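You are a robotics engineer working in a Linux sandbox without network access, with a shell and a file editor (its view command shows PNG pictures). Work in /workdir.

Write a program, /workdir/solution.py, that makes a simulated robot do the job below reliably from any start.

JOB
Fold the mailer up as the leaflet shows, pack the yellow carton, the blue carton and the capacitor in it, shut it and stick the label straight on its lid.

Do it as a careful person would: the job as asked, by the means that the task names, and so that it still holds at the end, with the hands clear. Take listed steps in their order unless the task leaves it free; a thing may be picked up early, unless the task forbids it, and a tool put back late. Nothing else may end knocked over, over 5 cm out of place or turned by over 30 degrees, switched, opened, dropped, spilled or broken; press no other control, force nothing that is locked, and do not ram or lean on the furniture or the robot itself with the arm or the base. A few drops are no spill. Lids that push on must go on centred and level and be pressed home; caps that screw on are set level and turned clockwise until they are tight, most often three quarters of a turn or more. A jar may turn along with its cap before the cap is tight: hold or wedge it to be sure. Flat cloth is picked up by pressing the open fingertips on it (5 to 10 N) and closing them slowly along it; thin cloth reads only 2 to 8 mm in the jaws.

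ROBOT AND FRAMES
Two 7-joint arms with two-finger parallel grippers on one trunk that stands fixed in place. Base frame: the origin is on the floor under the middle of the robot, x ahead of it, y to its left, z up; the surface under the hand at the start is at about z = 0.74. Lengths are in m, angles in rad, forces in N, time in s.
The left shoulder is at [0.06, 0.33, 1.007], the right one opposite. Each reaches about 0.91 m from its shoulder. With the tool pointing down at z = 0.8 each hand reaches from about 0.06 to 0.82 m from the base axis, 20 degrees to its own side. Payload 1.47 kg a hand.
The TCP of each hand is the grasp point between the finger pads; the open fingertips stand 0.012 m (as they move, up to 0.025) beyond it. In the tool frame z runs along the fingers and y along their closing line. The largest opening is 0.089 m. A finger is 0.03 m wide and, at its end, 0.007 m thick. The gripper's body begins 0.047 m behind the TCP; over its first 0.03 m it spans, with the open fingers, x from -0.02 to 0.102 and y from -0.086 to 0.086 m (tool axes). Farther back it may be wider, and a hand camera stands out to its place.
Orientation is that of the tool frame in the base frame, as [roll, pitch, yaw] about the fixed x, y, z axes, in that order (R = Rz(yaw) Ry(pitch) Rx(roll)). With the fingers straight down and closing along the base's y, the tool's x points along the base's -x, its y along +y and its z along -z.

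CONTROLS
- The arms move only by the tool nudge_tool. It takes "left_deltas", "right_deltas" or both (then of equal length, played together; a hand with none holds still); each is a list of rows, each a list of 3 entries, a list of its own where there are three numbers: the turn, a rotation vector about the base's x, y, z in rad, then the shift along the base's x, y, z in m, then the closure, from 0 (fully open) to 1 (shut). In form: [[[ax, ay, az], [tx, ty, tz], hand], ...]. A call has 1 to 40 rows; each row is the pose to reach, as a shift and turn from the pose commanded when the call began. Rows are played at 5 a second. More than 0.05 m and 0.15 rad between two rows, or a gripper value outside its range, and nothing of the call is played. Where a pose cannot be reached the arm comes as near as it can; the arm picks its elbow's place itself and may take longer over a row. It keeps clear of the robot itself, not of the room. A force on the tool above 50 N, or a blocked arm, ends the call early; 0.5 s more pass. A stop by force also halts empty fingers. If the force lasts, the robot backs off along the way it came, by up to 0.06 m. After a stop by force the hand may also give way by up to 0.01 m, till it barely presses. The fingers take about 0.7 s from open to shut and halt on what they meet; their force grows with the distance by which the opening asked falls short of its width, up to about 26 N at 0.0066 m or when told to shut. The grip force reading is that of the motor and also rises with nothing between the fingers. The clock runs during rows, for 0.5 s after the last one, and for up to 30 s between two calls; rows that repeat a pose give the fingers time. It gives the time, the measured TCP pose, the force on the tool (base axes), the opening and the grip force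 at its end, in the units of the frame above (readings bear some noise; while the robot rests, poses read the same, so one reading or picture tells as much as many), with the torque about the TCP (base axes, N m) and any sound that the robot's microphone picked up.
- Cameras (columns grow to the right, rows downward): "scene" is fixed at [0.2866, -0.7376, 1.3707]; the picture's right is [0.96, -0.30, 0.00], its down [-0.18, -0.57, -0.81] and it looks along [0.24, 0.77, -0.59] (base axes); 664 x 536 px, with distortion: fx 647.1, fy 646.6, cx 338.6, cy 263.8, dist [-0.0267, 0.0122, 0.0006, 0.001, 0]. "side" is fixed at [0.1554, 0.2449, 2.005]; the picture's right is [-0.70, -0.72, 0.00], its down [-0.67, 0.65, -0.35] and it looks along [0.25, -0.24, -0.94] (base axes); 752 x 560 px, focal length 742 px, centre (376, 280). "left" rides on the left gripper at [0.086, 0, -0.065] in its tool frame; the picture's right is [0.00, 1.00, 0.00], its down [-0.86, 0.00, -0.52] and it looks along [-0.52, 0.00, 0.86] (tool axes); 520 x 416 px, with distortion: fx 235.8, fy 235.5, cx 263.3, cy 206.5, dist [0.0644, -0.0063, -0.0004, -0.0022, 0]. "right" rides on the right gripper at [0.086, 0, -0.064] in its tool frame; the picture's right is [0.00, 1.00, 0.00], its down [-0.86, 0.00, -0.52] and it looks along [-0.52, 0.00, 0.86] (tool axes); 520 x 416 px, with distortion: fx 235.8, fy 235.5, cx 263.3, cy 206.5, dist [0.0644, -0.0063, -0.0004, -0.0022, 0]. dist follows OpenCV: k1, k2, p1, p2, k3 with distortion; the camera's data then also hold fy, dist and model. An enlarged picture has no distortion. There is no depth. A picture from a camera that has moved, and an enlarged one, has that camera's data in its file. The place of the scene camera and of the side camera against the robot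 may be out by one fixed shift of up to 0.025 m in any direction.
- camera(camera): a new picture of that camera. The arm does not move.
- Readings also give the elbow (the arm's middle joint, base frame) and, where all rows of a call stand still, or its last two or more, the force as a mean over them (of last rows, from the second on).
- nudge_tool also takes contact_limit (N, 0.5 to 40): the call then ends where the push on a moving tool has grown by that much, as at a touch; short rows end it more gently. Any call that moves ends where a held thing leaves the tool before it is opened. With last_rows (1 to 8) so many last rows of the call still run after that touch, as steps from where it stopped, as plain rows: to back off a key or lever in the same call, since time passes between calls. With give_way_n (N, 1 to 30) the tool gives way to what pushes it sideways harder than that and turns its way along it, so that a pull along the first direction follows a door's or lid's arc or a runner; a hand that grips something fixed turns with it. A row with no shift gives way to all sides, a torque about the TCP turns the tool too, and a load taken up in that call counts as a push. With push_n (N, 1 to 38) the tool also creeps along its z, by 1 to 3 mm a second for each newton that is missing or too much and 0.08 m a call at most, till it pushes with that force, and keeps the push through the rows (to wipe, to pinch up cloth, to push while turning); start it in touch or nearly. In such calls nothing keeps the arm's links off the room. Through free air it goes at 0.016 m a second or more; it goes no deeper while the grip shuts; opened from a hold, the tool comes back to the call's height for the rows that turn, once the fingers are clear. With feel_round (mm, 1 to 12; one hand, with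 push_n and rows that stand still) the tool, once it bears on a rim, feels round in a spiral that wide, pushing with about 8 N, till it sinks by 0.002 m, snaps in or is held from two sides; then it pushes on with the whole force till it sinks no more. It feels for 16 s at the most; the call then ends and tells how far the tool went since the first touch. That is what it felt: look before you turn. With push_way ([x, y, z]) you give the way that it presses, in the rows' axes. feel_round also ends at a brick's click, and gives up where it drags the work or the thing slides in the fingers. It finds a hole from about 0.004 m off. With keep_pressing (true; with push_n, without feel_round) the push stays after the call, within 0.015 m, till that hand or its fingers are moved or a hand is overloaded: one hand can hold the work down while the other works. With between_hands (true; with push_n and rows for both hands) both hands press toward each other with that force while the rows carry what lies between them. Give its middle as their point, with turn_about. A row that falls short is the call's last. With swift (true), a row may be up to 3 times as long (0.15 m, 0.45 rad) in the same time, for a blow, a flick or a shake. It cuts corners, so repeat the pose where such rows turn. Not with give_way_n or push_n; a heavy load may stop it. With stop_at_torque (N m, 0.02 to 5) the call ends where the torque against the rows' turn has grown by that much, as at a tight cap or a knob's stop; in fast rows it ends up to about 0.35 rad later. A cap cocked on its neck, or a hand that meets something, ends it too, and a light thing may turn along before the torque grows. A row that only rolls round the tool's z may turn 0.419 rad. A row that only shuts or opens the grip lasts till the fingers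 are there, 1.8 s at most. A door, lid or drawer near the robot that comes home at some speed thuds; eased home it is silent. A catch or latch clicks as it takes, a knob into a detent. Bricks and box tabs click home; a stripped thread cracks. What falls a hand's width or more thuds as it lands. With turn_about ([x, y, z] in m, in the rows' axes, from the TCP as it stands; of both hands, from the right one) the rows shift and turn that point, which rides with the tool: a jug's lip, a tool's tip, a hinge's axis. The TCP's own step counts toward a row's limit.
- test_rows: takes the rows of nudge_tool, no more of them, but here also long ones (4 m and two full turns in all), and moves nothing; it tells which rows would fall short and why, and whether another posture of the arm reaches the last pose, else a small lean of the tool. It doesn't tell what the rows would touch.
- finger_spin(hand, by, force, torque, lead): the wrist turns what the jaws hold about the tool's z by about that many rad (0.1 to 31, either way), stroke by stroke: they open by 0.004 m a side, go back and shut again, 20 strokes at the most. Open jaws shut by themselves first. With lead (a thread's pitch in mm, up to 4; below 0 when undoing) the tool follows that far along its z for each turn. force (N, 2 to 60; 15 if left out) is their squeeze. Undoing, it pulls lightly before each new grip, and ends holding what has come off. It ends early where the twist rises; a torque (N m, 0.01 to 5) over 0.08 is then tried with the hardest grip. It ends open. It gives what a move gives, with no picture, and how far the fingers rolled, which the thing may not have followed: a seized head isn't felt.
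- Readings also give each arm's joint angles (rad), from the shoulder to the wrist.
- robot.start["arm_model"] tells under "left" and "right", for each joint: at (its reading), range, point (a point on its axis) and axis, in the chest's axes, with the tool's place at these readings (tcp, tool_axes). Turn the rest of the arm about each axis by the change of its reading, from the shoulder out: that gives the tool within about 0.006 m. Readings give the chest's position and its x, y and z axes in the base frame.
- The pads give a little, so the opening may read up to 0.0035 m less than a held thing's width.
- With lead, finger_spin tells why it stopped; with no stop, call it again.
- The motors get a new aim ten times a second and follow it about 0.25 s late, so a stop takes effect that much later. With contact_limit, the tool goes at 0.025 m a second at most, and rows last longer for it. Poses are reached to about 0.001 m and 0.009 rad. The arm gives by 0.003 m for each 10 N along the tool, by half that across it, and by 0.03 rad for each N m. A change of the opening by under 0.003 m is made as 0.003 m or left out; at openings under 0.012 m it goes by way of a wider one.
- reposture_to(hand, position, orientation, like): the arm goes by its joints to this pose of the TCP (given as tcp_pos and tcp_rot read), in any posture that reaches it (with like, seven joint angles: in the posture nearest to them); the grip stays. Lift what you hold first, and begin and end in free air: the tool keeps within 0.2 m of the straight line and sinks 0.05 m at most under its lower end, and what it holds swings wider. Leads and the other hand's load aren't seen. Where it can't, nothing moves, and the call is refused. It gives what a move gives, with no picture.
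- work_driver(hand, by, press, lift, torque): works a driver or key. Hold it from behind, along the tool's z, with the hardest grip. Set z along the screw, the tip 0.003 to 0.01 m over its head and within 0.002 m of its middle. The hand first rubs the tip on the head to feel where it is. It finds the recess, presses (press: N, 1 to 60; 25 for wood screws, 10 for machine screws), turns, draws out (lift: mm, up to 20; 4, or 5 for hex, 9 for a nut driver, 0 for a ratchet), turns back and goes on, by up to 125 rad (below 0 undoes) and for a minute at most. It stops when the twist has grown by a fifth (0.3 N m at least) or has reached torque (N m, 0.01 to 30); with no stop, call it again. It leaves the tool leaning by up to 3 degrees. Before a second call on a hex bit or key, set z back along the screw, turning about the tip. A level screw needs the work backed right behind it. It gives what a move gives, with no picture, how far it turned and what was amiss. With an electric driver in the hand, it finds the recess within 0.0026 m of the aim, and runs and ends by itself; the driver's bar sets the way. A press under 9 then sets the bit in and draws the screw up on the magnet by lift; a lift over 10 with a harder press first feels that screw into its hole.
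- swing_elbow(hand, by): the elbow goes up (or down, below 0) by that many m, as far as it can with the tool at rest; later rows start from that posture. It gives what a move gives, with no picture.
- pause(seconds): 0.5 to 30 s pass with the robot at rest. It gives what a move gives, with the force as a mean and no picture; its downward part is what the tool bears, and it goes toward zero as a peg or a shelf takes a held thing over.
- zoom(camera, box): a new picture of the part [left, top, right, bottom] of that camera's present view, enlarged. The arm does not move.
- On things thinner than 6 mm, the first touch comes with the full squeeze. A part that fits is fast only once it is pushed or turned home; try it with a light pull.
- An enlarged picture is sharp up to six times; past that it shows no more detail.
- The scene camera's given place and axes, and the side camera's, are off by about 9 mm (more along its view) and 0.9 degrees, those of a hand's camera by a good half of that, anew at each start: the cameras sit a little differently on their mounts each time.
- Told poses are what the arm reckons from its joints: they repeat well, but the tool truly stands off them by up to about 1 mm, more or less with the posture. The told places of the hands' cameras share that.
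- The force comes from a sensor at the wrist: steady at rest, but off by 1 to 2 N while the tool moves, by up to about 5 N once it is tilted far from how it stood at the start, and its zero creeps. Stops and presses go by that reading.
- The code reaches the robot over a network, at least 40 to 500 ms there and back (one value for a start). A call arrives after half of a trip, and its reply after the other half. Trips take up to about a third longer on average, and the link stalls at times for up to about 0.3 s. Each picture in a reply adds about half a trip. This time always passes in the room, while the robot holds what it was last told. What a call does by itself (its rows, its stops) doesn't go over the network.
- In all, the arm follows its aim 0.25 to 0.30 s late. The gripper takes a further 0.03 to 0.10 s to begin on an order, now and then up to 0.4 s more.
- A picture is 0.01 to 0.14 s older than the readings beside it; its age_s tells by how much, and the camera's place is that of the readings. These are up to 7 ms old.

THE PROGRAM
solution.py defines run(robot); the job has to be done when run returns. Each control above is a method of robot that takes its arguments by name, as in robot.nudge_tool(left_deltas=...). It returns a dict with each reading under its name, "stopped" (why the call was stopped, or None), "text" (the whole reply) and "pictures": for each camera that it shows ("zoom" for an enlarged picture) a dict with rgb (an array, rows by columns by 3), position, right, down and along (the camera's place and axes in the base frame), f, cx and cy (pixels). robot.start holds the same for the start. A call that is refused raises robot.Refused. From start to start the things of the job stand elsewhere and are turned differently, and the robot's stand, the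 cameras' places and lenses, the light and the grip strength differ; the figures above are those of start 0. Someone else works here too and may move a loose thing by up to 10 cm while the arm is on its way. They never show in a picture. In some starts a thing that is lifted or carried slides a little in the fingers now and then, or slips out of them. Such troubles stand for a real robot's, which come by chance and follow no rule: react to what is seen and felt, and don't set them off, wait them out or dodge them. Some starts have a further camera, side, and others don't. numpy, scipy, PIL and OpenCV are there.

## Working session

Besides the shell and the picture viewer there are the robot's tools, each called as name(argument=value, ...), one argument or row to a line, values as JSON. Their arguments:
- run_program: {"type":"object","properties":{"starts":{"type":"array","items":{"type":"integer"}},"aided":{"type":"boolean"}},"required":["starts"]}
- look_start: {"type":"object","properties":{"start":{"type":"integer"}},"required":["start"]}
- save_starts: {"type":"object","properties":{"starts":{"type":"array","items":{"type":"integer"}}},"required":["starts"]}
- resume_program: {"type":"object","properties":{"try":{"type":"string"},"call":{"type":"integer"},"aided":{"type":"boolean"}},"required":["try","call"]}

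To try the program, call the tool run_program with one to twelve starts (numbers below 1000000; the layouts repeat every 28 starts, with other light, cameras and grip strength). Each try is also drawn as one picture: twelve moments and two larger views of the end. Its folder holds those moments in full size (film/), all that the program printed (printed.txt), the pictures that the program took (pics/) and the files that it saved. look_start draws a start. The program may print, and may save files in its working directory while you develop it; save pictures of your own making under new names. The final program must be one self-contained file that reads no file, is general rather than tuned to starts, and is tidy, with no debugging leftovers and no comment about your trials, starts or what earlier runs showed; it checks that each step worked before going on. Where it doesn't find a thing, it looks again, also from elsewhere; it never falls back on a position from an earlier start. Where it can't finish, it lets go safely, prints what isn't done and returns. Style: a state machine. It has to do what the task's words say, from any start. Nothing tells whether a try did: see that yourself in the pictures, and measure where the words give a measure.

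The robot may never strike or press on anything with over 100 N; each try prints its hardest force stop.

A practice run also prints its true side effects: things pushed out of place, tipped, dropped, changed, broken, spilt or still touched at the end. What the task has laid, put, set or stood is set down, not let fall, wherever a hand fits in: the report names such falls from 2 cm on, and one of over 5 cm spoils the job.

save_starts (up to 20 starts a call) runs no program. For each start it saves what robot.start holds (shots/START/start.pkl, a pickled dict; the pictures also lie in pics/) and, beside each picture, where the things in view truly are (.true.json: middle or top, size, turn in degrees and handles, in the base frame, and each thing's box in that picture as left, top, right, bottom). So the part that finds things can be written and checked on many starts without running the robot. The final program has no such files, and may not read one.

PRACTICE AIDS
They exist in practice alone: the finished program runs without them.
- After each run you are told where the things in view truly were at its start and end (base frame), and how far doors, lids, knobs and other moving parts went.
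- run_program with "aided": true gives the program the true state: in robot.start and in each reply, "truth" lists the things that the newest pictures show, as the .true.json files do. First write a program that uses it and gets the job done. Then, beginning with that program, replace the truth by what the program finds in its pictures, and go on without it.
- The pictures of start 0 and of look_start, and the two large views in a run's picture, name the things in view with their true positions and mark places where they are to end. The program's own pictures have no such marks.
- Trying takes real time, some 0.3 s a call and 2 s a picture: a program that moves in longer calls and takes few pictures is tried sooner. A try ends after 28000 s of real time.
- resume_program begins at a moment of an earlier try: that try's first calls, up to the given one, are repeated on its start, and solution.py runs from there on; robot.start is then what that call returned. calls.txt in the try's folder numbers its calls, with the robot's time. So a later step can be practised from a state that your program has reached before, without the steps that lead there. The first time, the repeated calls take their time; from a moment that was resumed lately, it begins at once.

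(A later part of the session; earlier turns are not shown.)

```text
truly, at the start (base frame, m): mailer middle [0.54, 0.087, 0.741], turned -169.0 degrees; yellow carton middle [0.697, 0.317, 0.749], turned 19.0 degrees; mailer inside top [0.541, 0.083, 0.743], turned -169.0 degrees; blue carton middle [0.531, 0.278, 0.748], turned -70.0 degrees; capacitor middle [0.503, 0.37, 0.749], turned -169.0 degrees; label middle [0.434, -0.29, 0.816], turned -80.0 degrees; mailer front wall middle [0.525, 0.167, 0.741], turned to 0.0 degrees (shut 90.0, open 0.0); mailer left front ear middle [0.628, 0.186, 0.741], turned to -0.0 degrees (shut 90.0, open 0.0); mailer right back ear middle [0.453, -0.011, 0.741], turned to 0.0 degrees (shut 90.0, open 0.0); mailer right lid wing middle [0.477, -0.089, 0.741], turned to 0.0 degrees (shut 90.0, open 0.0); mailer right inner wall middle [0.363, 0.053, 0.741], turned to -0.0 degrees (shut 90.0, open 0.0); mailer right wall top middle [0.395, 0.059, 0.741], turned to -0.0 degrees (shut 90.0, open 0.0); mailer right front ear middle [0.422, 0.145, 0.741], turned to -0.0 degrees (shut 90.0, open 0.0); mailer right outer wall middle [0.427, 0.065, 0.741], turned to -0.0 degrees (shut 90.0, open 0.0); mailer left outer wall middle [0.654, 0.11, 0.741], turned to -0.0 degrees (shut 90.0, open 0.0); mailer back wall middle [0.556, 0.008, 0.741], turned to -0.0 degrees (shut 90.0, open 0.0)
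truly, at the end (base frame, m): mailer middle [0.555, 0.107, 0.741], turned -78.0 degrees; yellow carton middle [0.534, 0.157, 0.752], turned 13.0 degrees; mailer inside top [0.559, 0.108, 0.743], turned -78.0 degrees; blue carton middle [0.555, 0.077, 0.751], turned -78.0 degrees; capacitor middle [0.545, 0.116, 0.752], turned 12.0 degrees; label middle [0.554, 0.088, 0.8], turned -78.0 degrees; mailer right wall top middle [0.572, 0.026, 0.801], turned to 89.4 degrees (shut 90.0, open 0.0); mailer right front ear middle [0.543, 0.02, 0.77], turned to 89.4 degrees (shut 90.0, open 0.0); mailer right lid wing middle [0.571, 0.036, 0.777], turned to 93.6 degrees (shut 90.0, open 0.0); mailer right outer wall middle [0.572, 0.023, 0.771], turned to 89.5 degrees (shut 90.0, open 0.0); mailer right inner wall middle [0.571, 0.03, 0.772], turned to 89.9 degrees (shut 90.0, open 0.0); mailer right back ear middle [0.599, 0.032, 0.769], turned to 89.4 degrees (shut 90.0, open 0.0); mailer lid middle [0.555, 0.107, 0.799], turned to 91.1 degrees (shut 90.0, open 0.0); mailer front wall middle [0.504, 0.097, 0.771], turned to 89.3 degrees (shut 90.0, open 0.0); mailer tuck flap middle [0.507, 0.097, 0.771], turned to 88.5 degrees (shut 90.0, open 0.0); label feeder middle [0.482, -0.282, 0.777], turned -80.0 degrees
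truly, parts that move: mailer front wall turns from 90 (shut) to 0 (open) degrees: 0 at the start, 0 to 138.9 on the way, 89.3 at the end; mailer left front ear turns from 90 (shut) to 0 (open) degrees: -0 at the start, -5.9 to 146.8 on the way, 89.4 at the end; mailer right back ear turns from 90 (shut) to 0 (open) degrees: 0 at the start, -23.3 to 147.9 on the way, 89.4 at the end; mailer right lid wing turns from 90 (shut) to 0 (open) degrees: 0 at the start, 0 to 160.4 on the way, 93.6 at the end; mailer right inner wall turns from 90 (shut) to 0 (open) degrees: -0 at the start, -0 to 110.1 on the way, 89.9 at the end; mailer right wall top turns from 90 (shut) to 0 (open) degrees: -0 at the start, -0.9 to 99.4 on the way, 89.4 at the end; mailer right front ear turns from 90 (shut) to 0 (open) degrees: -0 at the start, -5.9 to 151.7 on the way, 89.4 at the end; mailer right outer wall turns from 90 (shut) to 0 (open) degrees: -0 at the start, -0 to 90.4 on the way, 89.5 at the end
align: the yellow carton is not between the fingers
The mailer is folded, packed, shut and labelled.

start 187: the program ran to its end; ended at 1020 s after 443 calls; force stops 0; side effects: none; picture: runs/112_start187/film.png
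truly, at the start (base frame, m): mailer middle [0.474, 0.038, 0.741], turned -86.0 degrees; yellow carton middle [0.671, 0.236, 0.749], turned -3.0 degrees; mailer inside top [0.478, 0.038, 0.743], turned -86.0 degrees; blue carton middle [0.569, 0.33, 0.748], turned 6.0 degrees; capacitor middle [0.705, 0.317, 0.749], turned -103.0 degrees; label middle [0.484, -0.348, 0.816], turned -85.0 degrees; mailer left inner wall middle [0.461, 0.218, 0.741], turned to -0.0 degrees (shut 90.0, open 0.0); mailer left wall top middle [0.463, 0.186, 0.741], turned to -0.0 degrees (shut 90.0, open 0.0); mailer left front ear middle [0.387, 0.137, 0.741], turned to -0.0 degrees (shut 90.0, open 0.0); mailer left outer wall middle [0.465, 0.153, 0.741], turned to -0.0 degrees (shut 90.0, open 0.0); mailer right inner wall middle [0.487, -0.142, 0.741], turned to -0.0 degrees (shut 90.0, open 0.0); mailer right wall top middle [0.485, -0.11, 0.741], turned to -0.0 degrees (shut 90.0, open 0.0); mailer right outer wall middle [0.483, -0.077, 0.741], turned to -0.0 degrees (shut 90.0, open 0.0); mailer right front ear middle [0.402, -0.072, 0.741], turned to -0.0 degrees (shut 90.0, open 0.0); mailer left back ear middle [0.546, 0.149, 0.741], turned to 0.0 degrees (shut 90.0, open 0.0); mailer right back ear middle [0.561, -0.061, 0.741], turned to 0.0 degrees (shut 90.0, open 0.0)
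truly, at the end (base frame, m): mailer middle [0.489, 0.028, 0.741], turned -81.0 degrees; yellow carton middle [0.48, 0.079, 0.752], turned -170.0 degrees; mailer inside top [0.493, 0.029, 0.743], turned -81.0 degrees; blue carton middle [0.492, 0.001, 0.751], turned -80.0 degrees; capacitor middle [0.487, 0.036, 0.752], turned -169.0 degrees; label middle [0.493, 0.01, 0.8], turned -81.0 degrees; mailer right wall top middle [0.502, -0.054, 0.8], turned to 93.3 degrees (shut 90.0, open 0.0); mailer right front ear middle [0.473, -0.058, 0.77], turned to 89.4 degrees (shut 90.0, open 0.0); mailer right lid wing middle [0.501, -0.044, 0.777], turned to 95.4 degrees (shut 90.0, open 0.0); mailer right outer wall middle [0.502, -0.057, 0.771], turned to 89.5 degrees (shut 90.0, open 0.0); mailer right inner wall middle [0.501, -0.05, 0.771], turned to 86.0 degrees (shut 90.0, open 0.0); mailer right back ear middle [0.53, -0.049, 0.769], turned to 89.5 degrees (shut 90.0, open 0.0); mailer lid middle [0.49, 0.028, 0.798], turned to 91.3 degrees (shut 90.0, open 0.0); mailer left wall top middle [0.476, 0.11, 0.8], turned to 91.2 degrees (shut 90.0, open 0.0); mailer front wall middle [0.438, 0.02, 0.771], turned to 89.3 degrees (shut 90.0, open 0.0); mailer tuck flap middle [0.441, 0.02, 0.77], turned to 88.3 degrees (shut 90.0, open 0.0)
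truly, parts that move: mailer left inner wall turns from 90 (shut) to 0 (open) degrees: -0 at the start, -0 to 109.6 on the way, 88.1 at the end; mailer left wall top turns from 90 (shut) to 0 (open) degrees: -0 at the start, -0.2 to 98.6 on the way, 91.2 at the end; mailer left front ear turns from 90 (shut) to 0 (open) degrees: -0 at the start, -5.8 to 150.2 on the way, 89.4 at the end; mailer left outer wall turns from 90 (shut) to 0 (open) degrees: -0 at the start, -0 to 90.4 on the way, 89.5 at the end; mailer right inner wall turns from 90 (shut) to 0 (open) degrees: -0 at the start, -0 to 108.4 on the way, 86 at the end; mailer right wall top turns from 90 (shut) to 0 (open) degrees: -0 at the start, -1 to 99.5 on the way, 93.3 at the end; mailer right outer wall turns from 90 (shut) to 0 (open) degrees: -0 at the start, -0 to 90.4 on the way, 89.5 at the end; mailer right front ear turns from 90 (shut) to 0 (open) degrees: -0 at the start, -5.8 to 148.3 on the way, 89.4 at the end
The mailer is folded, packed, shut and labelled.

start 188: the program ran to its end; ended at 1174 s after 498 calls; force stops 0; side effects: none; picture: runs/112_start188/film.png
truly, at the start (base frame, m): mailer middle [0.562, 0.028, 0.741], turned 94.0 degrees; yellow carton middle [0.712, 0.317, 0.749], turned -101.0 degrees; mailer inside top [0.558, 0.028, 0.743], turned 94.0 degrees; blue carton middle [0.553, 0.392, 0.748], turned -157.0 degrees; capacitor middle [0.501, 0.304, 0.749], turned 41.0 degrees; label middle [0.581, -0.247, 0.816], turned -105.0 degrees; mailer left back ear middle [0.491, -0.083, 0.741], turned to 0.0 degrees (shut 90.0, open 0.0); mailer left lid wing middle [0.409, -0.08, 0.741], turned to 0.0 degrees (shut 90.0, open 0.0);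 mailer left outer wall middle [0.571, -0.087, 0.741], turned to -0.0 degrees (shut 90.0, open 0.0); mailer left wall top middle [0.574, -0.12, 0.741], turned to -0.0 degrees (shut 90.0, open 0.0); mailer left inner wall middle [0.576, -0.152, 0.741], turned to -0.0 degrees (shut 90.0, open 0.0); mailer lid middle [0.402, 0.016, 0.741], turned to -0.0 degrees (shut 90.0, open 0.0); mailer back wall middle [0.481, 0.022, 0.741], turned to -0.0 degrees (shut 90.0, open 0.0); mailer tuck flap middle [0.327, 0.01, 0.741], turned to -0.0 degrees (shut 90.0, open 0.0); label feeder middle [0.629, -0.26, 0.777], turned -105.0 degrees; mailer left front ear middle [0.65, -0.07, 0.741], turned to -0.0 degrees (shut 90.0, open 0.0)
truly, at the end (base frame, m): mailer middle [0.461, 0.027, 0.741], turned -93.0 degrees; yellow carton middle [0.461, 0.08, 0.752], turned 177.0 degrees; mailer inside top [0.465, 0.027, 0.743], turned -93.0 degrees; blue carton middle [0.454, 0.0, 0.751], turned -4.0 degrees; capacitor middle [0.459, 0.038, 0.752], turned 0.0 degrees; label middle [0.458, 0.008, 0.8], turned -94.0 degrees; mailer right wall top middle [0.456, -0.055, 0.8], turned to 91.7 degrees (shut 90.0, open 0.0); mailer right lid wing middle [0.458, -0.046, 0.777], turned to 93.3 degrees (shut 90.0, open 0.0); mailer right outer wall middle [0.456, -0.059, 0.771], turned to 89.5 degrees (shut 90.0, open 0.0); mailer right front ear middle [0.427, -0.053, 0.77], turned to 89.4 degrees (shut 90.0, open 0.0); mailer right inner wall middle [0.456, -0.051, 0.772], turned to 87.6 degrees (shut 90.0, open 0.0); mailer right back ear middle [0.484, -0.057, 0.769], turned to 89.5 degrees (shut 90.0, open 0.0); mailer lid middle [0.461, 0.027, 0.798], turned to 91.4 degrees (shut 90.0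, open 0.0); mailer left wall top middle [0.466, 0.11, 0.8], turned to 91.6 degrees (shut 90.0, open 0.0); mailer front wall middle [0.409, 0.03, 0.771], turned to 89.3 degrees (shut 90.0, open 0.0); mailer tuck flap middle [0.412, 0.03, 0.77], turned to 88.2 degrees (shut 90.0, open 0.0)
truly, parts that move: mailer left back ear turns from 90 (shut) to 0 (open) degrees: 0 at the start, -19.8 to 150.3 on the way, 89.4 at the end; mailer left lid wing turns from 90 (shut) to 0 (open) degrees: 0 at the start, 0 to 160.3 on the way, 89 at the end; mailer left outer wall turns from 90 (shut) to 0 (open) degrees: -0 at the start, -0.1 to 90.4 on the way, 89.5 at the end; mailer left wall top turns from 90 (shut) to 0 (open) degrees: -0 at the start, -0.2 to 98 on the way, 91.6 at the end; mailer left inner wall turns from 90 (shut) to 0 (open) degrees: -0 at the start, -0 to 109.7 on the way, 87.7 at the end; mailer lid turns from 90 (shut) to 0 (open) degrees: -0 at the start, -5.1 to 91.5 on the way, 91.4 at the end; mailer back wall turns from 90 (shut) to 0 (open) degrees: -0 at the start, -0.1 to 145.1 on the way, 91.1 at the end; mailer tuck flap turns from 90 (shut) to 0 (open) degrees: -0 at the start, -0.7 to 128.2 on the way, 88.2 at the end
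blue: stopped in row 12 (left hand): the held thing left the tool; the commanded pose is now the measured one
The mailer is folded, packed, shut and labelled.

start 189: the program ran to its end; ended at 1398 s after 541 calls; force stops 0; side effects: none; picture: runs/112_start189/film.png
truly, at the start (base frame, m): mailer middle [0.327, -0.028, 0.741], turned -97.0 degrees; yellow carton middle [0.532, 0.162, 0.749], turned 111.0 degrees; mailer inside top [0.331, -0.028, 0.743], turned -97.0 degrees; blue carton middle [0.348, 0.287, 0.748], turned 112.0 degrees; capacitor middle [0.461, 0.201, 0.749], turned 40.0 degrees; label middle [0.395, -0.363, 0.816], turned -118.0 degrees; mailer right lid wing middle [0.476, -0.141, 0.741], turned to 0.0 degrees (shut 90.0, open 0.0); mailer right back ear middle [0.395, -0.141, 0.741], turned to 0.0 degrees (shut 90.0, open 0.0); mailer lid middle [0.487, -0.046, 0.741], turned to -0.0 degrees (shut 90.0, open 0.0); mailer back wall middle [0.408, -0.037, 0.741], turned to -0.0 degrees (shut 90.0, open 0.0); mailer right outer wall middle [0.314, -0.142, 0.741], turned to -0.0 degrees (shut 90.0, open 0.0); mailer right wall top middle [0.311, -0.175, 0.741], turned to -0.0 degrees (shut 90.0, open 0.0); mailer tuck flap middle [0.562, -0.054, 0.741], turned to -0.0 degrees (shut 90.0, open 0.0); mailer right inner wall middle [0.307, -0.207, 0.741], turned to -0.0 degrees (shut 90.0, open 0.0); mailer left lid wing middle [0.498, 0.049, 0.741], turned to 0.0 degrees (shut 90.0, open 0.0); mailer right front ear middle [0.236, -0.123, 0.741], turned to -0.0 degrees (shut 90.0, open 0.0)
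truly, at the end (base frame, m): mailer middle [0.501, 0.034, 0.741], turned -78.0 degrees; yellow carton middle [0.489, 0.081, 0.752], turned 13.0 degrees; mailer inside top [0.505, 0.034, 0.743], turned -78.0 degrees; blue carton middle [0.506, 0.004, 0.751], turned 102.0 degrees; capacitor middle [0.496, 0.046, 0.752], turned -170.0 degrees; label middle [0.501, 0.014, 0.8], turned -78.0 degrees; mailer right wall top middle [0.518, -0.047, 0.8], turned to 93.1 degrees (shut 90.0, open 0.0); mailer right front ear middle [0.489, -0.053, 0.77], turned to 89.4 degrees (shut 90.0, open 0.0); mailer right lid wing middle [0.517, -0.037, 0.777], turned to 96.0 degrees (shut 90.0, open 0.0); mailer right outer wall middle [0.519, -0.051, 0.771], turned to 89.5 degrees (shut 90.0, open 0.0); mailer right inner wall middle [0.517, -0.044, 0.771], turned to 86.2 degrees (shut 90.0, open 0.0); mailer right back ear middle [0.546, -0.041, 0.769], turned to 89.5 degrees (shut 90.0, open 0.0); mailer lid middle [0.501, 0.034, 0.798], turned to 91.3 degrees (shut 90.0, open 0.0); mailer left wall top middle [0.484, 0.115, 0.801], turned to 89.0 degrees (shut 90.0, open 0.0); mailer front wall middle [0.45, 0.023, 0.771], turned to 89.3 degrees (shut 90.0, open 0.0); mailer tuck flap middle [0.453, 0.023, 0.77], turned to 88.3 degrees (shut 90.0, open 0.0)
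truly, parts that move: mailer right lid wing turns from 90 (shut) to 0 (open) degrees: 0 at the start, 0 to 163.5 on the way, 96 at the end; mailer right back ear turns from 90 (shut) to 0 (open) degrees: 0 at the start, -26.5 to 148.3 on the way, 89.5 at the end; mailer lid turns from 90 (shut) to 0 (open) degrees: -0 at the start, -6.4 to 91.5 on the way, 91.3 at the end; mailer back wall turns from 90 (shut) to 0 (open) degrees: -0 at the start, -0 to 147.4 on the way, 91.1 at the end; mailer right outer wall turns from 90 (shut) to 0 (open) degrees: -0 at the start, -0 to 90.4 on the way, 89.5 at the end; mailer right wall top turns from 90 (shut) to 0 (open) degrees: -0 at the start, -1 to 99.4 on the way, 93.1 at the end; mailer tuck flap turns from 90 (shut) to 0 (open) degrees: -0 at the start, -0.7 to 128.9 on the way, 88.3 at the end; mailer right inner wall turns from 90 (shut) to 0 (open) degrees: -0 at the start, -0 to 107.9 on the way, 86.2 at the end
align: the yellow carton is not between the fingers
align: something is in the way of the yellow carton
align: something is in the way of the yellow carton
align: something is in the way of the yellow carton
The mailer is folded, packed, shut and labelled.

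start 190: the program ran to its end; ended at 1157 s after 448 calls; force stops 0; side effects: none; picture: runs/112_start190/film.png
truly, at the start (base frame, m): mailer middle [0.546, -0.005, 0.741], turned -79.0 degrees; yellow carton middle [0.728, 0.235, 0.749], turned 142.0 degrees; mailer inside top [0.55, -0.004, 0.743], turned -79.0 degrees; blue carton middle [0.629, 0.264, 0.748], turned 50.0 degrees; capacitor middle [0.523, 0.302, 0.749], turned -149.0 degrees; label middle [0.508, -0.358, 0.816], turned -99.0 degrees; mailer right front ear middle [0.489, -0.123, 0.741], turned to -0.0 degrees (shut 90.0, open 0.0); mailer front wall middle [0.467, -0.021, 0.741], turned to 0.0 degrees (shut 90.0, open 0.0); mailer right outer wall middle [0.569, -0.118, 0.741], turned to -0.0 degrees (shut 90.0, open 0.0); mailer right wall top middle [0.575, -0.15, 0.741], turned to -0.0 degrees (shut 90.0, open 0.0); mailer right inner wall middle [0.582, -0.181, 0.741], turned to -0.0 degrees (shut 90.0, open 0.0); mailer right back ear middle [0.645, -0.092, 0.741], turned to 0.0 degrees (shut 90.0, open 0.0); mailer left front ear middle [0.447, 0.082, 0.741], turned to -0.0 degrees (shut 90.0, open 0.0); mailer back wall middle [0.626, 0.011, 0.741], turned to -0.0 degrees (shut 90.0, open 0.0); label feeder middle [0.557, -0.365, 0.777], turned -99.0 degrees; mailer left inner wall middle [0.51, 0.172, 0.741], turned to -0.0 degrees (shut 90.0, open 0.0)
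truly, at the end (base frame, m): mailer middle [0.53, -0.013, 0.741], turned -87.0 degrees; yellow carton middle [0.523, 0.035, 0.752], turned -178.0 degrees; blue carton middle [0.53, -0.034, 0.751], turned -87.0 degrees; capacitor middle [0.527, 0.001, 0.752], turned -178.0 degrees; label middle [0.53, -0.033, 0.8], turned -87.0 degrees; mailer right wall top middle [0.535, -0.095, 0.801], turned to 88.9 degrees (shut 90.0, open 0.0); mailer right front ear middle [0.506, -0.097, 0.77], turned to 89.4 degrees (shut 90.0, open 0.0); mailer right lid wing middle [0.535, -0.085, 0.777], turned to 94.4 degrees (shut 90.0, open 0.0); mailer right outer wall middle [0.535, -0.099, 0.771], turned to 89.5 degrees (shut 90.0, open 0.0); mailer right inner wall middle [0.535, -0.092, 0.772], turned to 90.4 degrees (shut 90.0, open 0.0); mailer right back ear middle [0.563, -0.094, 0.769], turned to 89.4 degrees (shut 90.0, open 0.0); mailer lid middle [0.531, -0.013, 0.799], turned to 91.1 degrees (shut 90.0, open 0.0); mailer front wall middle [0.478, -0.016, 0.771], turned to 89.3 degrees (shut 90.0, open 0.0); mailer tuck flap middle [0.481, -0.015, 0.771], turned to 88.4 degrees (shut 90.0, open 0.0); mailer back wall middle [0.581, -0.01, 0.771], turned to 91.1 degrees (shut 90.0, open 0.0); label feeder middle [0.557, -0.365, 0.777], turned -99.0 degrees
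truly, parts that move: mailer right front ear turns from 90 (shut) to 0 (open) degrees: -0 at the start, -6.7 to 149.9 on the way, 89.4 at the end; mailer front wall turns from 90 (shut) to 0 (open) degrees: 0 at the start, 0 to 139.7 on the way, 89.3 at the end; mailer right outer wall turns from 90 (shut) to 0 (open) degrees: -0 at the start, -0 to 90.4 on the way, 89.5 at the end; mailer right wall top turns from 90 (shut) to 0 (open) degrees: -0 at the start, -0.9 to 98.8 on the way, 88.9 at the end; mailer right inner wall turns from 90 (shut) to 0 (open) degrees: -0 at the start, -0 to 108.4 on the way, 90.4 at the end; mailer right back ear turns from 90 (shut) to 0 (open) degrees: 0 at the start, -17.2 to 146.5 on the way, 89.4 at the end; mailer left front ear turns from 90 (shut) to 0 (open) degrees: -0 at the start, -6.7 to 143.1 on the way, 89.4 at the end; mailer back wall turns from 90 (shut) to 0 (open) degrees: -0 at the start, -0 to 144 on the way, 91.1 at the end
The mailer is folded, packed, shut and labelled.

start 191: the program ran to its end; ended at 1154 s after 479 calls; force stops 0; side effects: none; picture: runs/112_start191/film.png
truly, at the start (base frame, m): mailer middle [0.588, -0.106, 0.741], turned -113.0 degrees; yellow carton middle [0.598, 0.277, 0.749], turned 79.0 degrees; mailer inside top [0.591, -0.107, 0.743], turned -113.0 degrees; blue carton middle [0.589, 0.186, 0.748], turned 126.0 degrees; capacitor middle [0.662, 0.171, 0.749], turned 15.0 degrees; label middle [0.569, -0.416, 0.816], turned -63.0 degrees; mailer right front ear middle [0.473, -0.171, 0.741], turned to -0.0 degrees (shut 90.0, open 0.0); mailer right outer wall middle [0.543, -0.212, 0.741], turned to -0.0 degrees (shut 90.0, open 0.0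); mailer right wall top middle [0.53, -0.242, 0.741], turned to -0.0 degrees (shut 90.0, open 0.0); mailer right inner wall middle [0.517, -0.272, 0.741], turned to -0.0 degrees (shut 90.0, open 0.0); mailer front wall middle [0.513, -0.074, 0.741], turned to 0.0 degrees (shut 90.0, open 0.0); mailer right back ear middle [0.62, -0.233, 0.741], turned to 0.0 degrees (shut 90.0, open 0.0); mailer left front ear middle [0.555, 0.022, 0.741], turned to -0.0 degrees (shut 90.0, open 0.0); mailer back wall middle [0.662, -0.137, 0.741], turned to -0.0 degrees (shut 90.0, open 0.0); label feeder middle [0.613, -0.394, 0.777], turned -63.0 degrees; mailer left inner wall middle [0.658, 0.06, 0.741], turned to -0.0 degrees (shut 90.0, open 0.0)
truly, at the end (base frame, m): mailer middle [0.509, -0.049, 0.741], turned -91.0 degrees; yellow carton middle [0.508, -0.006, 0.752], turned -2.0 degrees; mailer inside top [0.513, -0.049, 0.743], turned -91.0 degrees; blue carton middle [0.505, -0.077, 0.751], turned 88.0 degrees; capacitor middle [0.506, -0.042, 0.752], turned 179.0 degrees; label middle [0.509, -0.068, 0.8], turned -91.0 degrees; mailer right wall top middle [0.507, -0.132, 0.801], turned to 90.2 degrees (shut 90.0, open 0.0); mailer right front ear middle [0.478, -0.131, 0.77], turned to 89.4 degrees (shut 90.0, open 0.0); mailer right lid wing middle [0.508, -0.122, 0.777], turned to 93.5 degrees (shut 90.0, open 0.0); mailer right outer wall middle [0.507, -0.135, 0.771], turned to 89.5 degrees (shut 90.0, open 0.0); mailer right inner wall middle [0.507, -0.128, 0.772], turned to 89.1 degrees (shut 90.0, open 0.0); mailer right back ear middle [0.535, -0.132, 0.769], turned to 89.4 degrees (shut 90.0, open 0.0); mailer lid middle [0.509, -0.049, 0.798], turned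 to 91.2 degrees (shut 90.0, open 0.0); mailer front wall middle [0.457, -0.048, 0.771], turned to 89.3 degrees (shut 90.0, open 0.0); mailer tuck flap middle [0.46, -0.048, 0.771], turned to 88.4 degrees (shut 90.0, open 0.0); mailer left wall top middle [0.511, 0.034, 0.8], turned to 91.8 degrees (shut 90.0, open 0.0)
truly, parts that move: mailer right front ear turns from 90 (shut) to 0 (open) degrees: -0 at the start, -6.2 to 148.2 on the way, 89.4 at the end; mailer right outer wall turns from 90 (shut) to 0 (open) degrees: -0 at the start, -0 to 90.4 on the way, 89.5 at the end; mailer right wall top turns from 90 (shut) to 0 (open) degrees: -0 at the start, -1 to 98.4 on the way, 90.2 at the end; mailer right inner wall turns from 90 (shut) to 0 (open) degrees: -0 at the start, -0 to 108.8 on the way, 89.1 at the end; mailer front wall turns from 90 (shut) to 0 (open) degrees: 0 at the start, 0 to 139.1 on the way, 89.3 at the end; mailer right back ear turns from 90 (shut) to 0 (open) degrees: 0 at the start, -22.3 to 146.1 on the way, 89.4 at the end; mailer left front ear turns from 90 (shut) to 0 (open) degrees: -0 at the start, -6.2 to 149.1 on the way, 89.4 at the end; mailer back wall turns from 90 (shut) to 0 (open) degrees: -0 at the start, -0 to 146 on the way, 91.1 at the end
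blue: the blue carton is not between the fingers
The mailer is folded, packed, shut and labelled.
```

```bash
cd /workdir; grep -a 'REL' runs/112*/log.txt; for s in 180 186 189; do echo == $s; sed -n '/== stick/,/== smooth/p' runs/112_start$s/log.txt | sed 's/ J\[[^]]*\]//g' | grep -a "LAB\|laid\|bear" | cut -c1-170; done
```

```text
runs/112_start180/log.txt:REL flick [20.1,-2.4,2,0.7,-0.8] [19.8,-3.3,2,0.7,55.9]
runs/112_start181/log.txt:REL flick [19,-0.9,2,0.3,1.4] [19,-0.9,2,0.3,55.2]
runs/112_start182/log.txt:REL flick [21.2,-0.9,2,-0.5,-0.5] [20.2,-0.7,1,-1.5,55.9]
runs/112_start183/log.txt:REL flick [21,-1.7,2,-0.2,-1.3] [22,-1.7,2,-0.2,55.8]
runs/112_start184/log.txt:REL flick [19.2,-1.6,2,0.3,0.7] [19.2,-1.6,2,0.3,56.2]
runs/112_start185/log.txt:REL flick [19.9,-1.9,2,-0.2,0.1] [19.9,-1.9,2,-0.2,54.1]
runs/112_start186/log.txt:REL flick [19.3,-5.2,2,-0.2,-0.1] [18.4,-5,1,-0.2,54.9]
runs/112_start187/log.txt:REL flick [18.2,0,2,-0.4,0.8] [18.2,0,2,-0.4,54.7]
runs/112_start188/log.txt:REL flick [19.1,-1.9,2,-0.6,0.6] [19.1,-1.9,2,-0.6,56.9]
runs/112_start189/log.txt:REL flick [19.4,-5.1,2,0.1,0.2] [19.6,-4.1,2,0.1,53.3]
runs/112_start190/log.txt:REL flick [20,-1.4,2,0.1,-1.3] [19.9,-2.4,1,-0.9,60.5]
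runs/112_start191/log.txt:REL flick [19,0.6,2,-0.3,-0.2] [19,0.6,2,0.7,57]
== 180
  . 431 t1113 aim_label r [20.1,-22.2,146.6] [0.2,-0.1,0.7] g0.3 | LAB [19.6,-9.1,135] yaw-0 tilt 47 
  . 432 t1116 aim_label r [20.1,-22.3,70.8] [0.2,0,0.8] g0.3 | LAB [19.4,-5.9,65] yaw-0 tilt 15 
  laid 434 sup 1.00 [0.6,-4.3,-0.3,13.2] true [-0.6,-5.9,-0.2]
  . 435 t1124 aim_label r [20.1,-22.5,121.5] [0.3,-0.1,0.5] g0.3 | LAB [19.6,-9.1,111] yaw-0 tilt 47 
  . 436 t1125 aim_label r [19.3,-17.7,146.7] [0.2,-0.1,0.6] g0.3 | LAB [18.7,-4.7,135] yaw1 tilt 47 
  . 437 t1129 aim_label r [19.5,-17.6,70.9] [0.3,-0.1,0.7] g0.3 | LAB [18.8,-0.6,65] yaw1 tilt 15 
  laid 439 sup 1.00 [-0.2,0.1,0.3,17] true [-1.2,-0.6,0.8]
  . 440 t1136 stick_label r [19.7,-17.9,74.3] [0.3,-0.3,0.5] g0.3 | LAB [18.5,-1.6,68] yaw1 tilt 18 
  . 443 t1145 bear l [20.3,21.3,61.6] [-0.3,-0.9,6.5] g0.0 | 
  . 444 t1147 stick_label l [20.3,21.4,61.6] [-0.1,-0.6,6.1] g0.0 r [19.2,-17.3,79.4] [0.3,-0.1,0.7] g9.9 | LAB [18.3,-2.5,65] yaw1 tilt 24 
  . 445 t1149 stick_label l [20.3,21.4,61.6] [-0.2,-0.7,6.2] g0.0 r [19.5,-21.6,79.6] [0,0,0.6] g9.9 | LAB [19.2,-2.8,64] yaw1 tilt 18 
  . 447 t1152 stick_label l [20.4,23.2,70.7] [0.6,0.6,-0.8] g0.0 | LAB [18.5,-1.6,65] yaw1 tilt 17 
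  . 448 t1155 stick_label r [19.4,-46,79.9] [0.3,-0.1,0.7] g9.9 | LAB [19,-3.7,60] yaw1 tilt 3 
  . 449 t1157 stick_label r [19.7,-52.3,86.1] [0.2,-0.2,0.6] g0.0 | LAB [19,-3.7,60] yaw1 tilt 3 
  . 450 t1159 stick_label l [20.2,22.9,64.2] [0.8,0.5,-0.4] g0.0 | LAB [19,-3.7,60] yaw1 tilt 3 
  . 451 t1161 bear l [19.4,21.7,61.5] [-0.4,-1.9,8.6] g0.0 | 
  . 452 t1163 stick_label l [19.4,21.8,61.5] [-0.4,-1.8,8.8] g0.0 r [19.7,-18,68.6] [-0,-0.1,0.9] g0.0 | LAB [19,-3.7,60] yaw1 tilt 3 
  . 453 t1166 bear l [19.5,21.7,61.5] [-0.3,-1.7,8.5] g0.0 r [19.7,-18.1,68.3] [0.6,-0.1,5.9] g0.0 | 
  . 459 t1178 stick_label r [19.6,-117.3,211.5] [0.5,-0.1,0.6] g0.0 | LAB [19,-3.7,60] yaw1 tilt 3 
== 186
  . 480 t1069 aim_label r [20.1,-22.3,146.7] [-0.1,1.5,0.9] g0.4 | LAB [18.3,-7.1,134] yaw-0 tilt 47 
  . 481 t1072 aim_label r [19.9,-22,71] [0,1.6,1.3] g0.4 | LAB [19.1,-3.2,64] yaw-0 tilt 13 
  laid 483 sup 1.00 [-0.9,-3.2,0.1,11.3] true [-0.9,-3.2,-0.1]
  . 484 t1077 stick_label r [20,-22,74.6] [-0.2,1.6,1] g0.4 | LAB [18.9,-4.2,67] yaw-0 tilt 17 
  . 487 t1085 bear l [19.8,20.5,60.9] [-0.6,-0.9,5.7] g0.0 | 
  . 488 t1087 stick_label l [19.8,20.6,60.9] [-0.5,-0.6,5.5] g0.0 r [19.8,-21.6,79.5] [-0.1,1.5,1] g10.0 | LAB [18.9,-4.2,64] yaw-0 tilt 20 
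  . 489 t1088 stick_label l [19.8,20.6,60.9] [-0.4,-0.5,5.5] g0.0 r [20.1,-26.4,79.8] [-0.1,1.5,1] g10.0 | LAB [18.9,-4.2,63] yaw-0 tilt 15 
  . 491 t1091 stick_label l [20.1,21.3,71.3] [-0.2,0.4,0.1] g0.0 | LAB [18.9,-4.2,64] yaw-0 tilt 15 
  . 492 t1093 stick_label r [20.1,-50.6,79.4] [-0.2,1.7,1.1] g10.0 | LAB [18.9,-4.2,60] yaw-0 tilt 3 
  . 493 t1095 stick_label r [19.7,-56.1,85.6] [-0.1,1.5,1] g0.0 | LAB [18.9,-4.2,60] yaw-0 tilt 3 
  . 494 t1096 stick_label l [20.1,21.4,64.8] [-0.2,0.4,0.2] g0.0 | LAB [18.9,-4.2,60] yaw-0 tilt 3 
  . 495 t1099 bear l [19.1,20.7,61] [-1.3,-0.9,8] g0.0 | 
  . 496 t1100 stick_label l [19.1,20.7,60.9] [-1.3,-0.9,8.9] g0.0 r [19.5,-22.4,68.9] [-0.2,1.5,1] g0.0 | LAB [18.9,-4.2,60] yaw-0 tilt 3 
  . 497 t1103 bear l [19.2,20.7,61] [-1.1,-0.2,7.1] g0.0 r [19.8,-22.7,68.8] [-1.3,3,5.9] g0.0 | 
  . 503 t1113 stick_label r [19.5,-121.1,212.4] [0,1.5,0.8] g0.0 | LAB [18.9,-4.2,60] yaw-0 tilt 3 
== 189
  . 492 t1275 aim_label r [20.2,-21.6,147.3] [1,1.1,0.2] g0.4 | LAB [19.5,-6.1,136] yaw1 tilt 47 
  . 493 t1279 aim_label r [20.4,-21.7,71] [0.8,1.2,0.4] g0.4 | LAB [19.2,-2.9,64] yaw0 tilt 14 
  laid 495 sup 0.98 [-1.6,-2.2,0.4,13.7] true [-0.8,-2.9,0.2]
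  . 496 t1285 stick_label r [20,-21.9,75.6] [0.6,1.1,0] g0.4 | LAB [19,-3.9,68] yaw0 tilt 19 
  . 499 t1294 bear l [19,21.3,61.2] [-1.7,-2.1,6.2] g0.0 | 
  . 500 t1296 stick_label l [19.1,21.4,61.1] [-1.4,-1.6,5.8] g0.0 r [20.2,-21.5,79.3] [1.1,1.4,0.2] g10.1 | LAB [19.7,-5.1,64] yaw0 tilt 21 
  . 501 t1298 stick_label l [19.1,21.4,61.1] [-1.4,-1.5,5.8] g0.0 r [20.2,-26.7,79.6] [1,1.1,0.4] g10.1 | LAB [19.7,-5.1,63] yaw0 tilt 16 
  . 503 t1301 stick_label l [20.2,22.5,72.2] [0,0,0.4] g0.0 | LAB [19.9,-4.1,64] yaw0 tilt 16 
  . 504 t1304 stick_label r [19.4,-50.4,79.9] [0.7,1.5,0.4] g10.1 | LAB [19.7,-5.1,60] yaw0 tilt 3 
  . 505 t1306 stick_label r [20.1,-55.8,86] [0.7,1.3,0.2] g0.0 | LAB [19.7,-5.1,60] yaw0 tilt 3 
  . 506 t1308 stick_label l [20,22.4,65.4] [-0.3,-0.3,0.3] g0.0 | LAB [19.7,-5.1,60] yaw0 tilt 3 
  . 507 t1310 bear l [19.1,21.3,61.1] [-1.2,-3,8.3] g0.0 | 
  . 508 t1313 stick_label l [19.1,21.3,61.2] [-0.7,-2.6,8.1] g0.0 r [20.2,-22.2,69.4] [0.7,1.2,0.3] g0.0 | LAB [19.7,-5.1,60] yaw0 tilt 3 
  . 509 t1315 bear l [19.2,21.3,61.1] [-0.9,-2.5,7.8] g0.0 r [20.4,-23,67.8] [1.2,0.6,6.7] g0.0 | 
  . 515 t1328 stick_label r [20.6,-122.1,211.7] [1,1.3,0.6] g0.0 | LAB [19.7,-5.1,60] yaw0 tilt 3 
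```

```bash
cd /workdir; sed -n 266,330p dev/job.py | grep -v '^$' | sed -n 1,70p; sed -n '/== align/,/== crease/p' runs/112_start189/log.txt | sed 's/ J\[[^]]*\]//g' | cut -c1-170 | grep -av "rest \|repo\|rise\|back_out" | head -70
```

```text
    def survey(self):
        for hand, s in SIDES.items():
            self.arms.reposture(hand, FLOOR.pose((380, -s * 200, 350), s * 180, gap=FULL_GAP))
        views, cartons = [], [name for name in ITEMS if 'carton' in name]
        for stations in STATIONS:
            views += self.overview(stations)
            found = [find_blank(views), find_label(views)] + [find_item(views, name, IN_REACH) for name in cartons]
            if min(score for score, _ in found) > 0.35:
                break
        else:
            raise Setback('not all the things of the job are to be seen')
        self.mailer, self.label, *items = (thing for _, thing in found)
        self.view_from({hand: self.eyes.aimed(hand, self.mailer.frame.world(MIDDLE), (-12, -36 * s), 440, -90 * s)
                        for hand, s in SIDES.items()})
        aslant = [self.eyes.shoot(hand, self.mailer.solids(), 50) for hand in HANDS]
        self.mailer, self.eyes.errors, fit = calibrate(views + aslant, self.mailer)
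        check(fit.support > 0.75, 'the pictures of the blank disagree')
        for view in views:
            view.correct(self.eyes.errors[view.hand])
        self.items = {name: fit_item(views, name, item, 8)[0] for name, item in zip(cartons, items)}
        self.look_at_label()
        nearest = min(self.mailer.frame.world(MIDDLE)[0], *(thing.frame.origin[0] for thing in (self.label, *items)))
        self.table = Table(find_table_edge(views, nearest - 15), False, self.label)
        if not self.identify('capacitor', views, self.table.free):
            self.search_table('capacitor')
        solids = [solid for thing in (self.mailer, *self.items.values()) for solid in thing.solids()]
        self.table = Table(self.table.edge, find_clutter(views, solids), self.label)
        self.place = self.table.work_place(self.mailer, list(self.items.values()))
    def views_of(self, at, solids=None):
        """Pictures of a spot from high up, one after the other: from the robot's side, and from the hand's own."""
        hand = 'left' if self.place.local(at)[0] < 0 else 'right'
        for tilt, spin in (((-18, 0), 130), ((-5, -22 * SIDES[hand]), -90)):
            self.view_from({hand: self.eyes.aimed(hand, at, tilt, 370, spin * SIDES[hand])})
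            yield self.eyes.shoot(hand, solids, 60)
    def identify(self, name, views, allowed):
        """Look straight at the best matches that the views hold. Tells whether one has proved to be the item."""
        for _ in range(3):
            score, match = find_item(views, name, allowed)
            if score < 0.3:
                break
            for view in self.views_of(match.frame.origin, match.solids()):
                item, fit = fit_item([view], name, match, 8)
                if fit.support > 0.45:
                    self.items[name] = item
                    return True
            allowed = allowed & ~around(match.frame.origin, 40)
        return False
    def search_table(self, name):
        views = [view for stations in STATIONS for view in self.overview(stations)]
        check(self.identify(name, views, self.table.free), f'the {name} is not to be seen')
    def search(self, name):
        """Look for an item that has gone, at first round where it was."""
        at = self.items[name].frame.origin
        if not self.identify(name, list(self.views_of(at)), self.table.free & around(at, 190)):
            self.search_table(name)
    # ------------------------------------------------------------ moving items
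    def others(self, name):
        return [item for other, item in self.items.items() if other != name]
    def tall_room(self):
== align call 17 t32 real38 J [14,-30,-8,139,11,64,-128] [-21,-55,31,165,19,50,56] place [348,60,-81] edge 184.00
  . 19 t40 fetch l [-200.7,188.2,88.3] [-0.1,-0,-0.1] g51.9 | 
  item 20 yell sup 1.00 err [0.7,1.3,0.2]
  . 21 t42 fetch l [-211.5,179.9,39.7] [-0.2,-0.1,-0.6] g51.9 | 
  . 22 t44 fetch l [-211.4,180.2,7.3] [-0.1,-0.2,0] g51.9 | 
  . 23 t46 fetch l [-211.3,180.3,8.4] [0.2,-0.1,-0.2] g29.3 | 
!! align: the yellow carton is not between the fingers
== align call 29 t58 real58 J [-12,-66,17,151,15,94,-73] [-18,-50,35,139,26,85,69] place [348,60,-81] edge 184.00
  . 30 t63 view_from l [-114.9,-47.2,251] [-0.1,0.1,0.1] g0.0 r [145.2,27.6,250.8] [0.3,0.6,0.6] g0.0 | 
  look 32 lr sup 0.98 err [-1,-0,0.4] moved [0.3,0.1,0]
  . 34 t72 fetch l [-199.6,187.2,88.2] [0.3,-0.1,-0.2] g51.9 | 
  item 35 yell sup 0.00 err [68.7,35.8,-11.8]
  . 37 t80 view_from l [-245.4,128.9,254.1] [-0.2,-0.7,-0.5] g0.0 | 
  . 39 t88 view_from l [-256.3,151.8,256.2] [0.2,-0.4,-0.1] g0.0 | 
  . 41 t95 view_from l [-214.3,198.4,254] [-0.4,-0.2,-0.1] g0.0 | 
  item 42 yell sup 1.00 err [0.6,0.5,0.1]
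  . 44 t104 fetch l [-170.9,259.7,88.3] [0.1,-0.1,-0.1] g51.9 | 
  item 45 yell sup 1.00 err [0.2,1.2,-0]
  . 46 t106 fetch l [-181.5,250.6,40] [-0,0.1,-0.1] g51.9 | 
  . 47 t109 fetch l [-180.8,250.6,7.9] [0.1,-0.3,0] g51.9 | 
  . 48 t110 fetch l [-181.2,250.5,8.3] [0.2,-0.3,-0.6] g35.9 | 
  . 49 t116 put_down l [-290.6,285.3,35] [0,-0.2,-0.7] g35.9 | 
  * 50 t117 put_down l [-289.5,286.2,32.2] [-0.1,-0.2,-0.4] g35.9 | stopped in row 3 (left hand): the force on the tool changed by as much as was asked; the commanded pos
  . 51 t122 put_down l [-181.6,249.8,35.5] [-0.1,-0.4,-0.4] g35.9 | 
  . 52 t125 put_down l [-181.1,249.7,8.5] [-0.1,-0,-0.4] g35.9 | 
!! align: something is in the way of the yellow carton
== align call 57 t136 real135 J [27,-62,-6,151,-5,92,-32] [-21,-51,36,139,27,86,83] place [348,60,-81] edge 184.00
  . 58 t140 view_from l [-115.4,-47,251.3] [-0.3,-0.2,0.3] g0.0 r [145.4,27.3,251.2] [0.8,0.5,0.4] g0.0 | 
  look 60 lr sup 0.97 err [-1,0.2,0.4] moved [0,0.2,0]
  . 62 t149 fetch l [-170.3,258.4,88.8] [0,0,-0.2] g51.9 | 
  item 63 yell sup 1.00 err [-0,0.8,0.2]
  . 64 t151 fetch l [-180,249.1,40] [-0.1,-0,0.1] g51.9 | 
  . 65 t154 fetch l [-180.6,249.4,7.3] [-0,0.1,0] g51.9 | 
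  . 66 t156 fetch l [-179.8,249.4,8.1] [0,-0.1,-0.6] g35.9 | 
  . 67 t160 put_down l [-290.2,284.6,34.9] [0.5,-0.5,-0.2] g35.9 | 
  * 68 t162 put_down l [-290.3,284.2,26.8] [0,-0.2,-0.6] g35.9 | stopped in row 4 (left hand): the force on the tool changed by as much as was asked; the commanded pose n
  . 69 t166 put_down l [-179.1,250.3,35.7] [-0.2,-0,-0.5] g35.9 | 
  . 70 t168 put_down l [-179.5,250.6,8.6] [0,-0.1,-0.6] g35.9 | 
!! align: something is in the way of the yellow carton
== align call 75 t179 real172 J [28,-63,-6,151,-5,91,-32] [-20,-51,36,139,27,86,83] place [348,60,-81] edge 184.00
  . 76 t183 view_from l [-113.9,-46.2,252] [-0.5,-0.4,-0.1] g0.0 r [145.7,27.9,251.3] [0.9,1,0.4] g0.0 | 
  look 78 lr sup 0.98 err [-1.1,-0.1,0.4] moved [-0.2,-0.3,-0]
  . 80 t192 fetch l [-168.8,260.5,89.2] [-0.2,-0.2,-0.2] g51.9 | 
  item 81 yell sup 1.00 err [-0.2,1.9,0.2]
  . 82 t194 fetch l [-176.9,251.4,40.2] [-0.2,-0.4,0.1] g51.9 | 
  . 83 t197 fetch l [-177.8,251.5,8.3] [-0.3,-0.2,-0.5] g51.9 | 
  . 84 t198 fetch l [-177.3,252,8.5] [0,-0.1,-0.2] g35.9 | 
  . 85 t204 put_down l [-289.4,286.3,35.8] [-0.2,-0.4,-0.5] g35.9 | 
  * 86 t206 put_down l [-289.6,286.7,22.3] [-0.3,-0.2,-0.7] g35.9 | stopped in row 5 (left hand): the force on the tool changed by as much as was asked; the commanded pos
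  . 87 t211 put_down l [-177.5,250.8,35.8] [-0.2,-0.3,-0.8] g35.9 | 
  . 88 t213 put_down l [-177.2,250.1,9.1] [-0.4,-0.4,-0.7] g35.9 | 
!! align: something is in the way of the yellow carton
== align call 93 t224 real210 J [28,-63,-6,151,-5,92,-32] [-20,-50,36,139,27,86,84] place [348,60,-81] edge 184.00
  . 94 t228 view_from l [-114.4,-47.1,251.5] [-0.5,-0.3,0] g0.0 r [145.2,27.6,251.7] [0.7,0.8,0.1] g0.0 | 
  look 96 lr sup 0.97 err [-1.3,0,0.4] moved [-0.1,0.2,-0]
  . 98 t237 fetch l [-166.7,259.5,88.5] [-0.1,-0.6,-0.4] g51.9 | 
  item 99 yell sup 1.00 err [-0,1,0.4]
  . 100 t240 fetch l [-176.2,248.9,40.2] [-0.1,-0.6,-0.2] g51.9 | 
  . 101 t242 fetch l [-176.9,248.8,8.2] [-0.4,-0.3,-0.1] g51.9 | 
  . 102 t244 fetch l [-177.1,248.7,8.6] [-0.3,-0.1,-0.4] g35.9 | 
  . 103 t249 put_down l [-289.4,284.8,35.9] [-0.2,-0.3,-0.4] g35.9 | 
  * 104 t251 put_down l [-288.6,286.2,17.1] [-0.2,-0.6,-1.1] g35.9 | stopped in row 7 (left hand): the force on the tool changed by as much as was asked; the commanded po
  . 105 t253 put_down l [-288.4,286.6,17.3] [-0.1,-0.5,-0.2] g42.1 | 
  . 106 t254 put_down l [-288.3,286.4,49.2] [-0.1,-0.4,-0.3] g42.1 | 
  . 109 t263 fetch l [-322.6,-2.8,89.2] [-0.3,-0.3,-0.2] g55.8 | 
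  item 110 blue sup 1.00 err [-0.2,-0.2,0.3]
  . 111 t266 fetch l [-314,-15.1,40] [0,-0.3,-0.1] g55.8 | 
  . 112 t268 fetch l [-313.9,-14.9,8.3] [-0.4,-0.2,0.1] g55.8 | 
  . 113 t270 fetch l [-314.3,-14.7,9.1] [-0.3,-0.4,-0.3] g40.2 | 
  . 114 t275 put_down l [-346.1,41.8,36.2] [0,-0.4,-0.5] g40.2 | 
```

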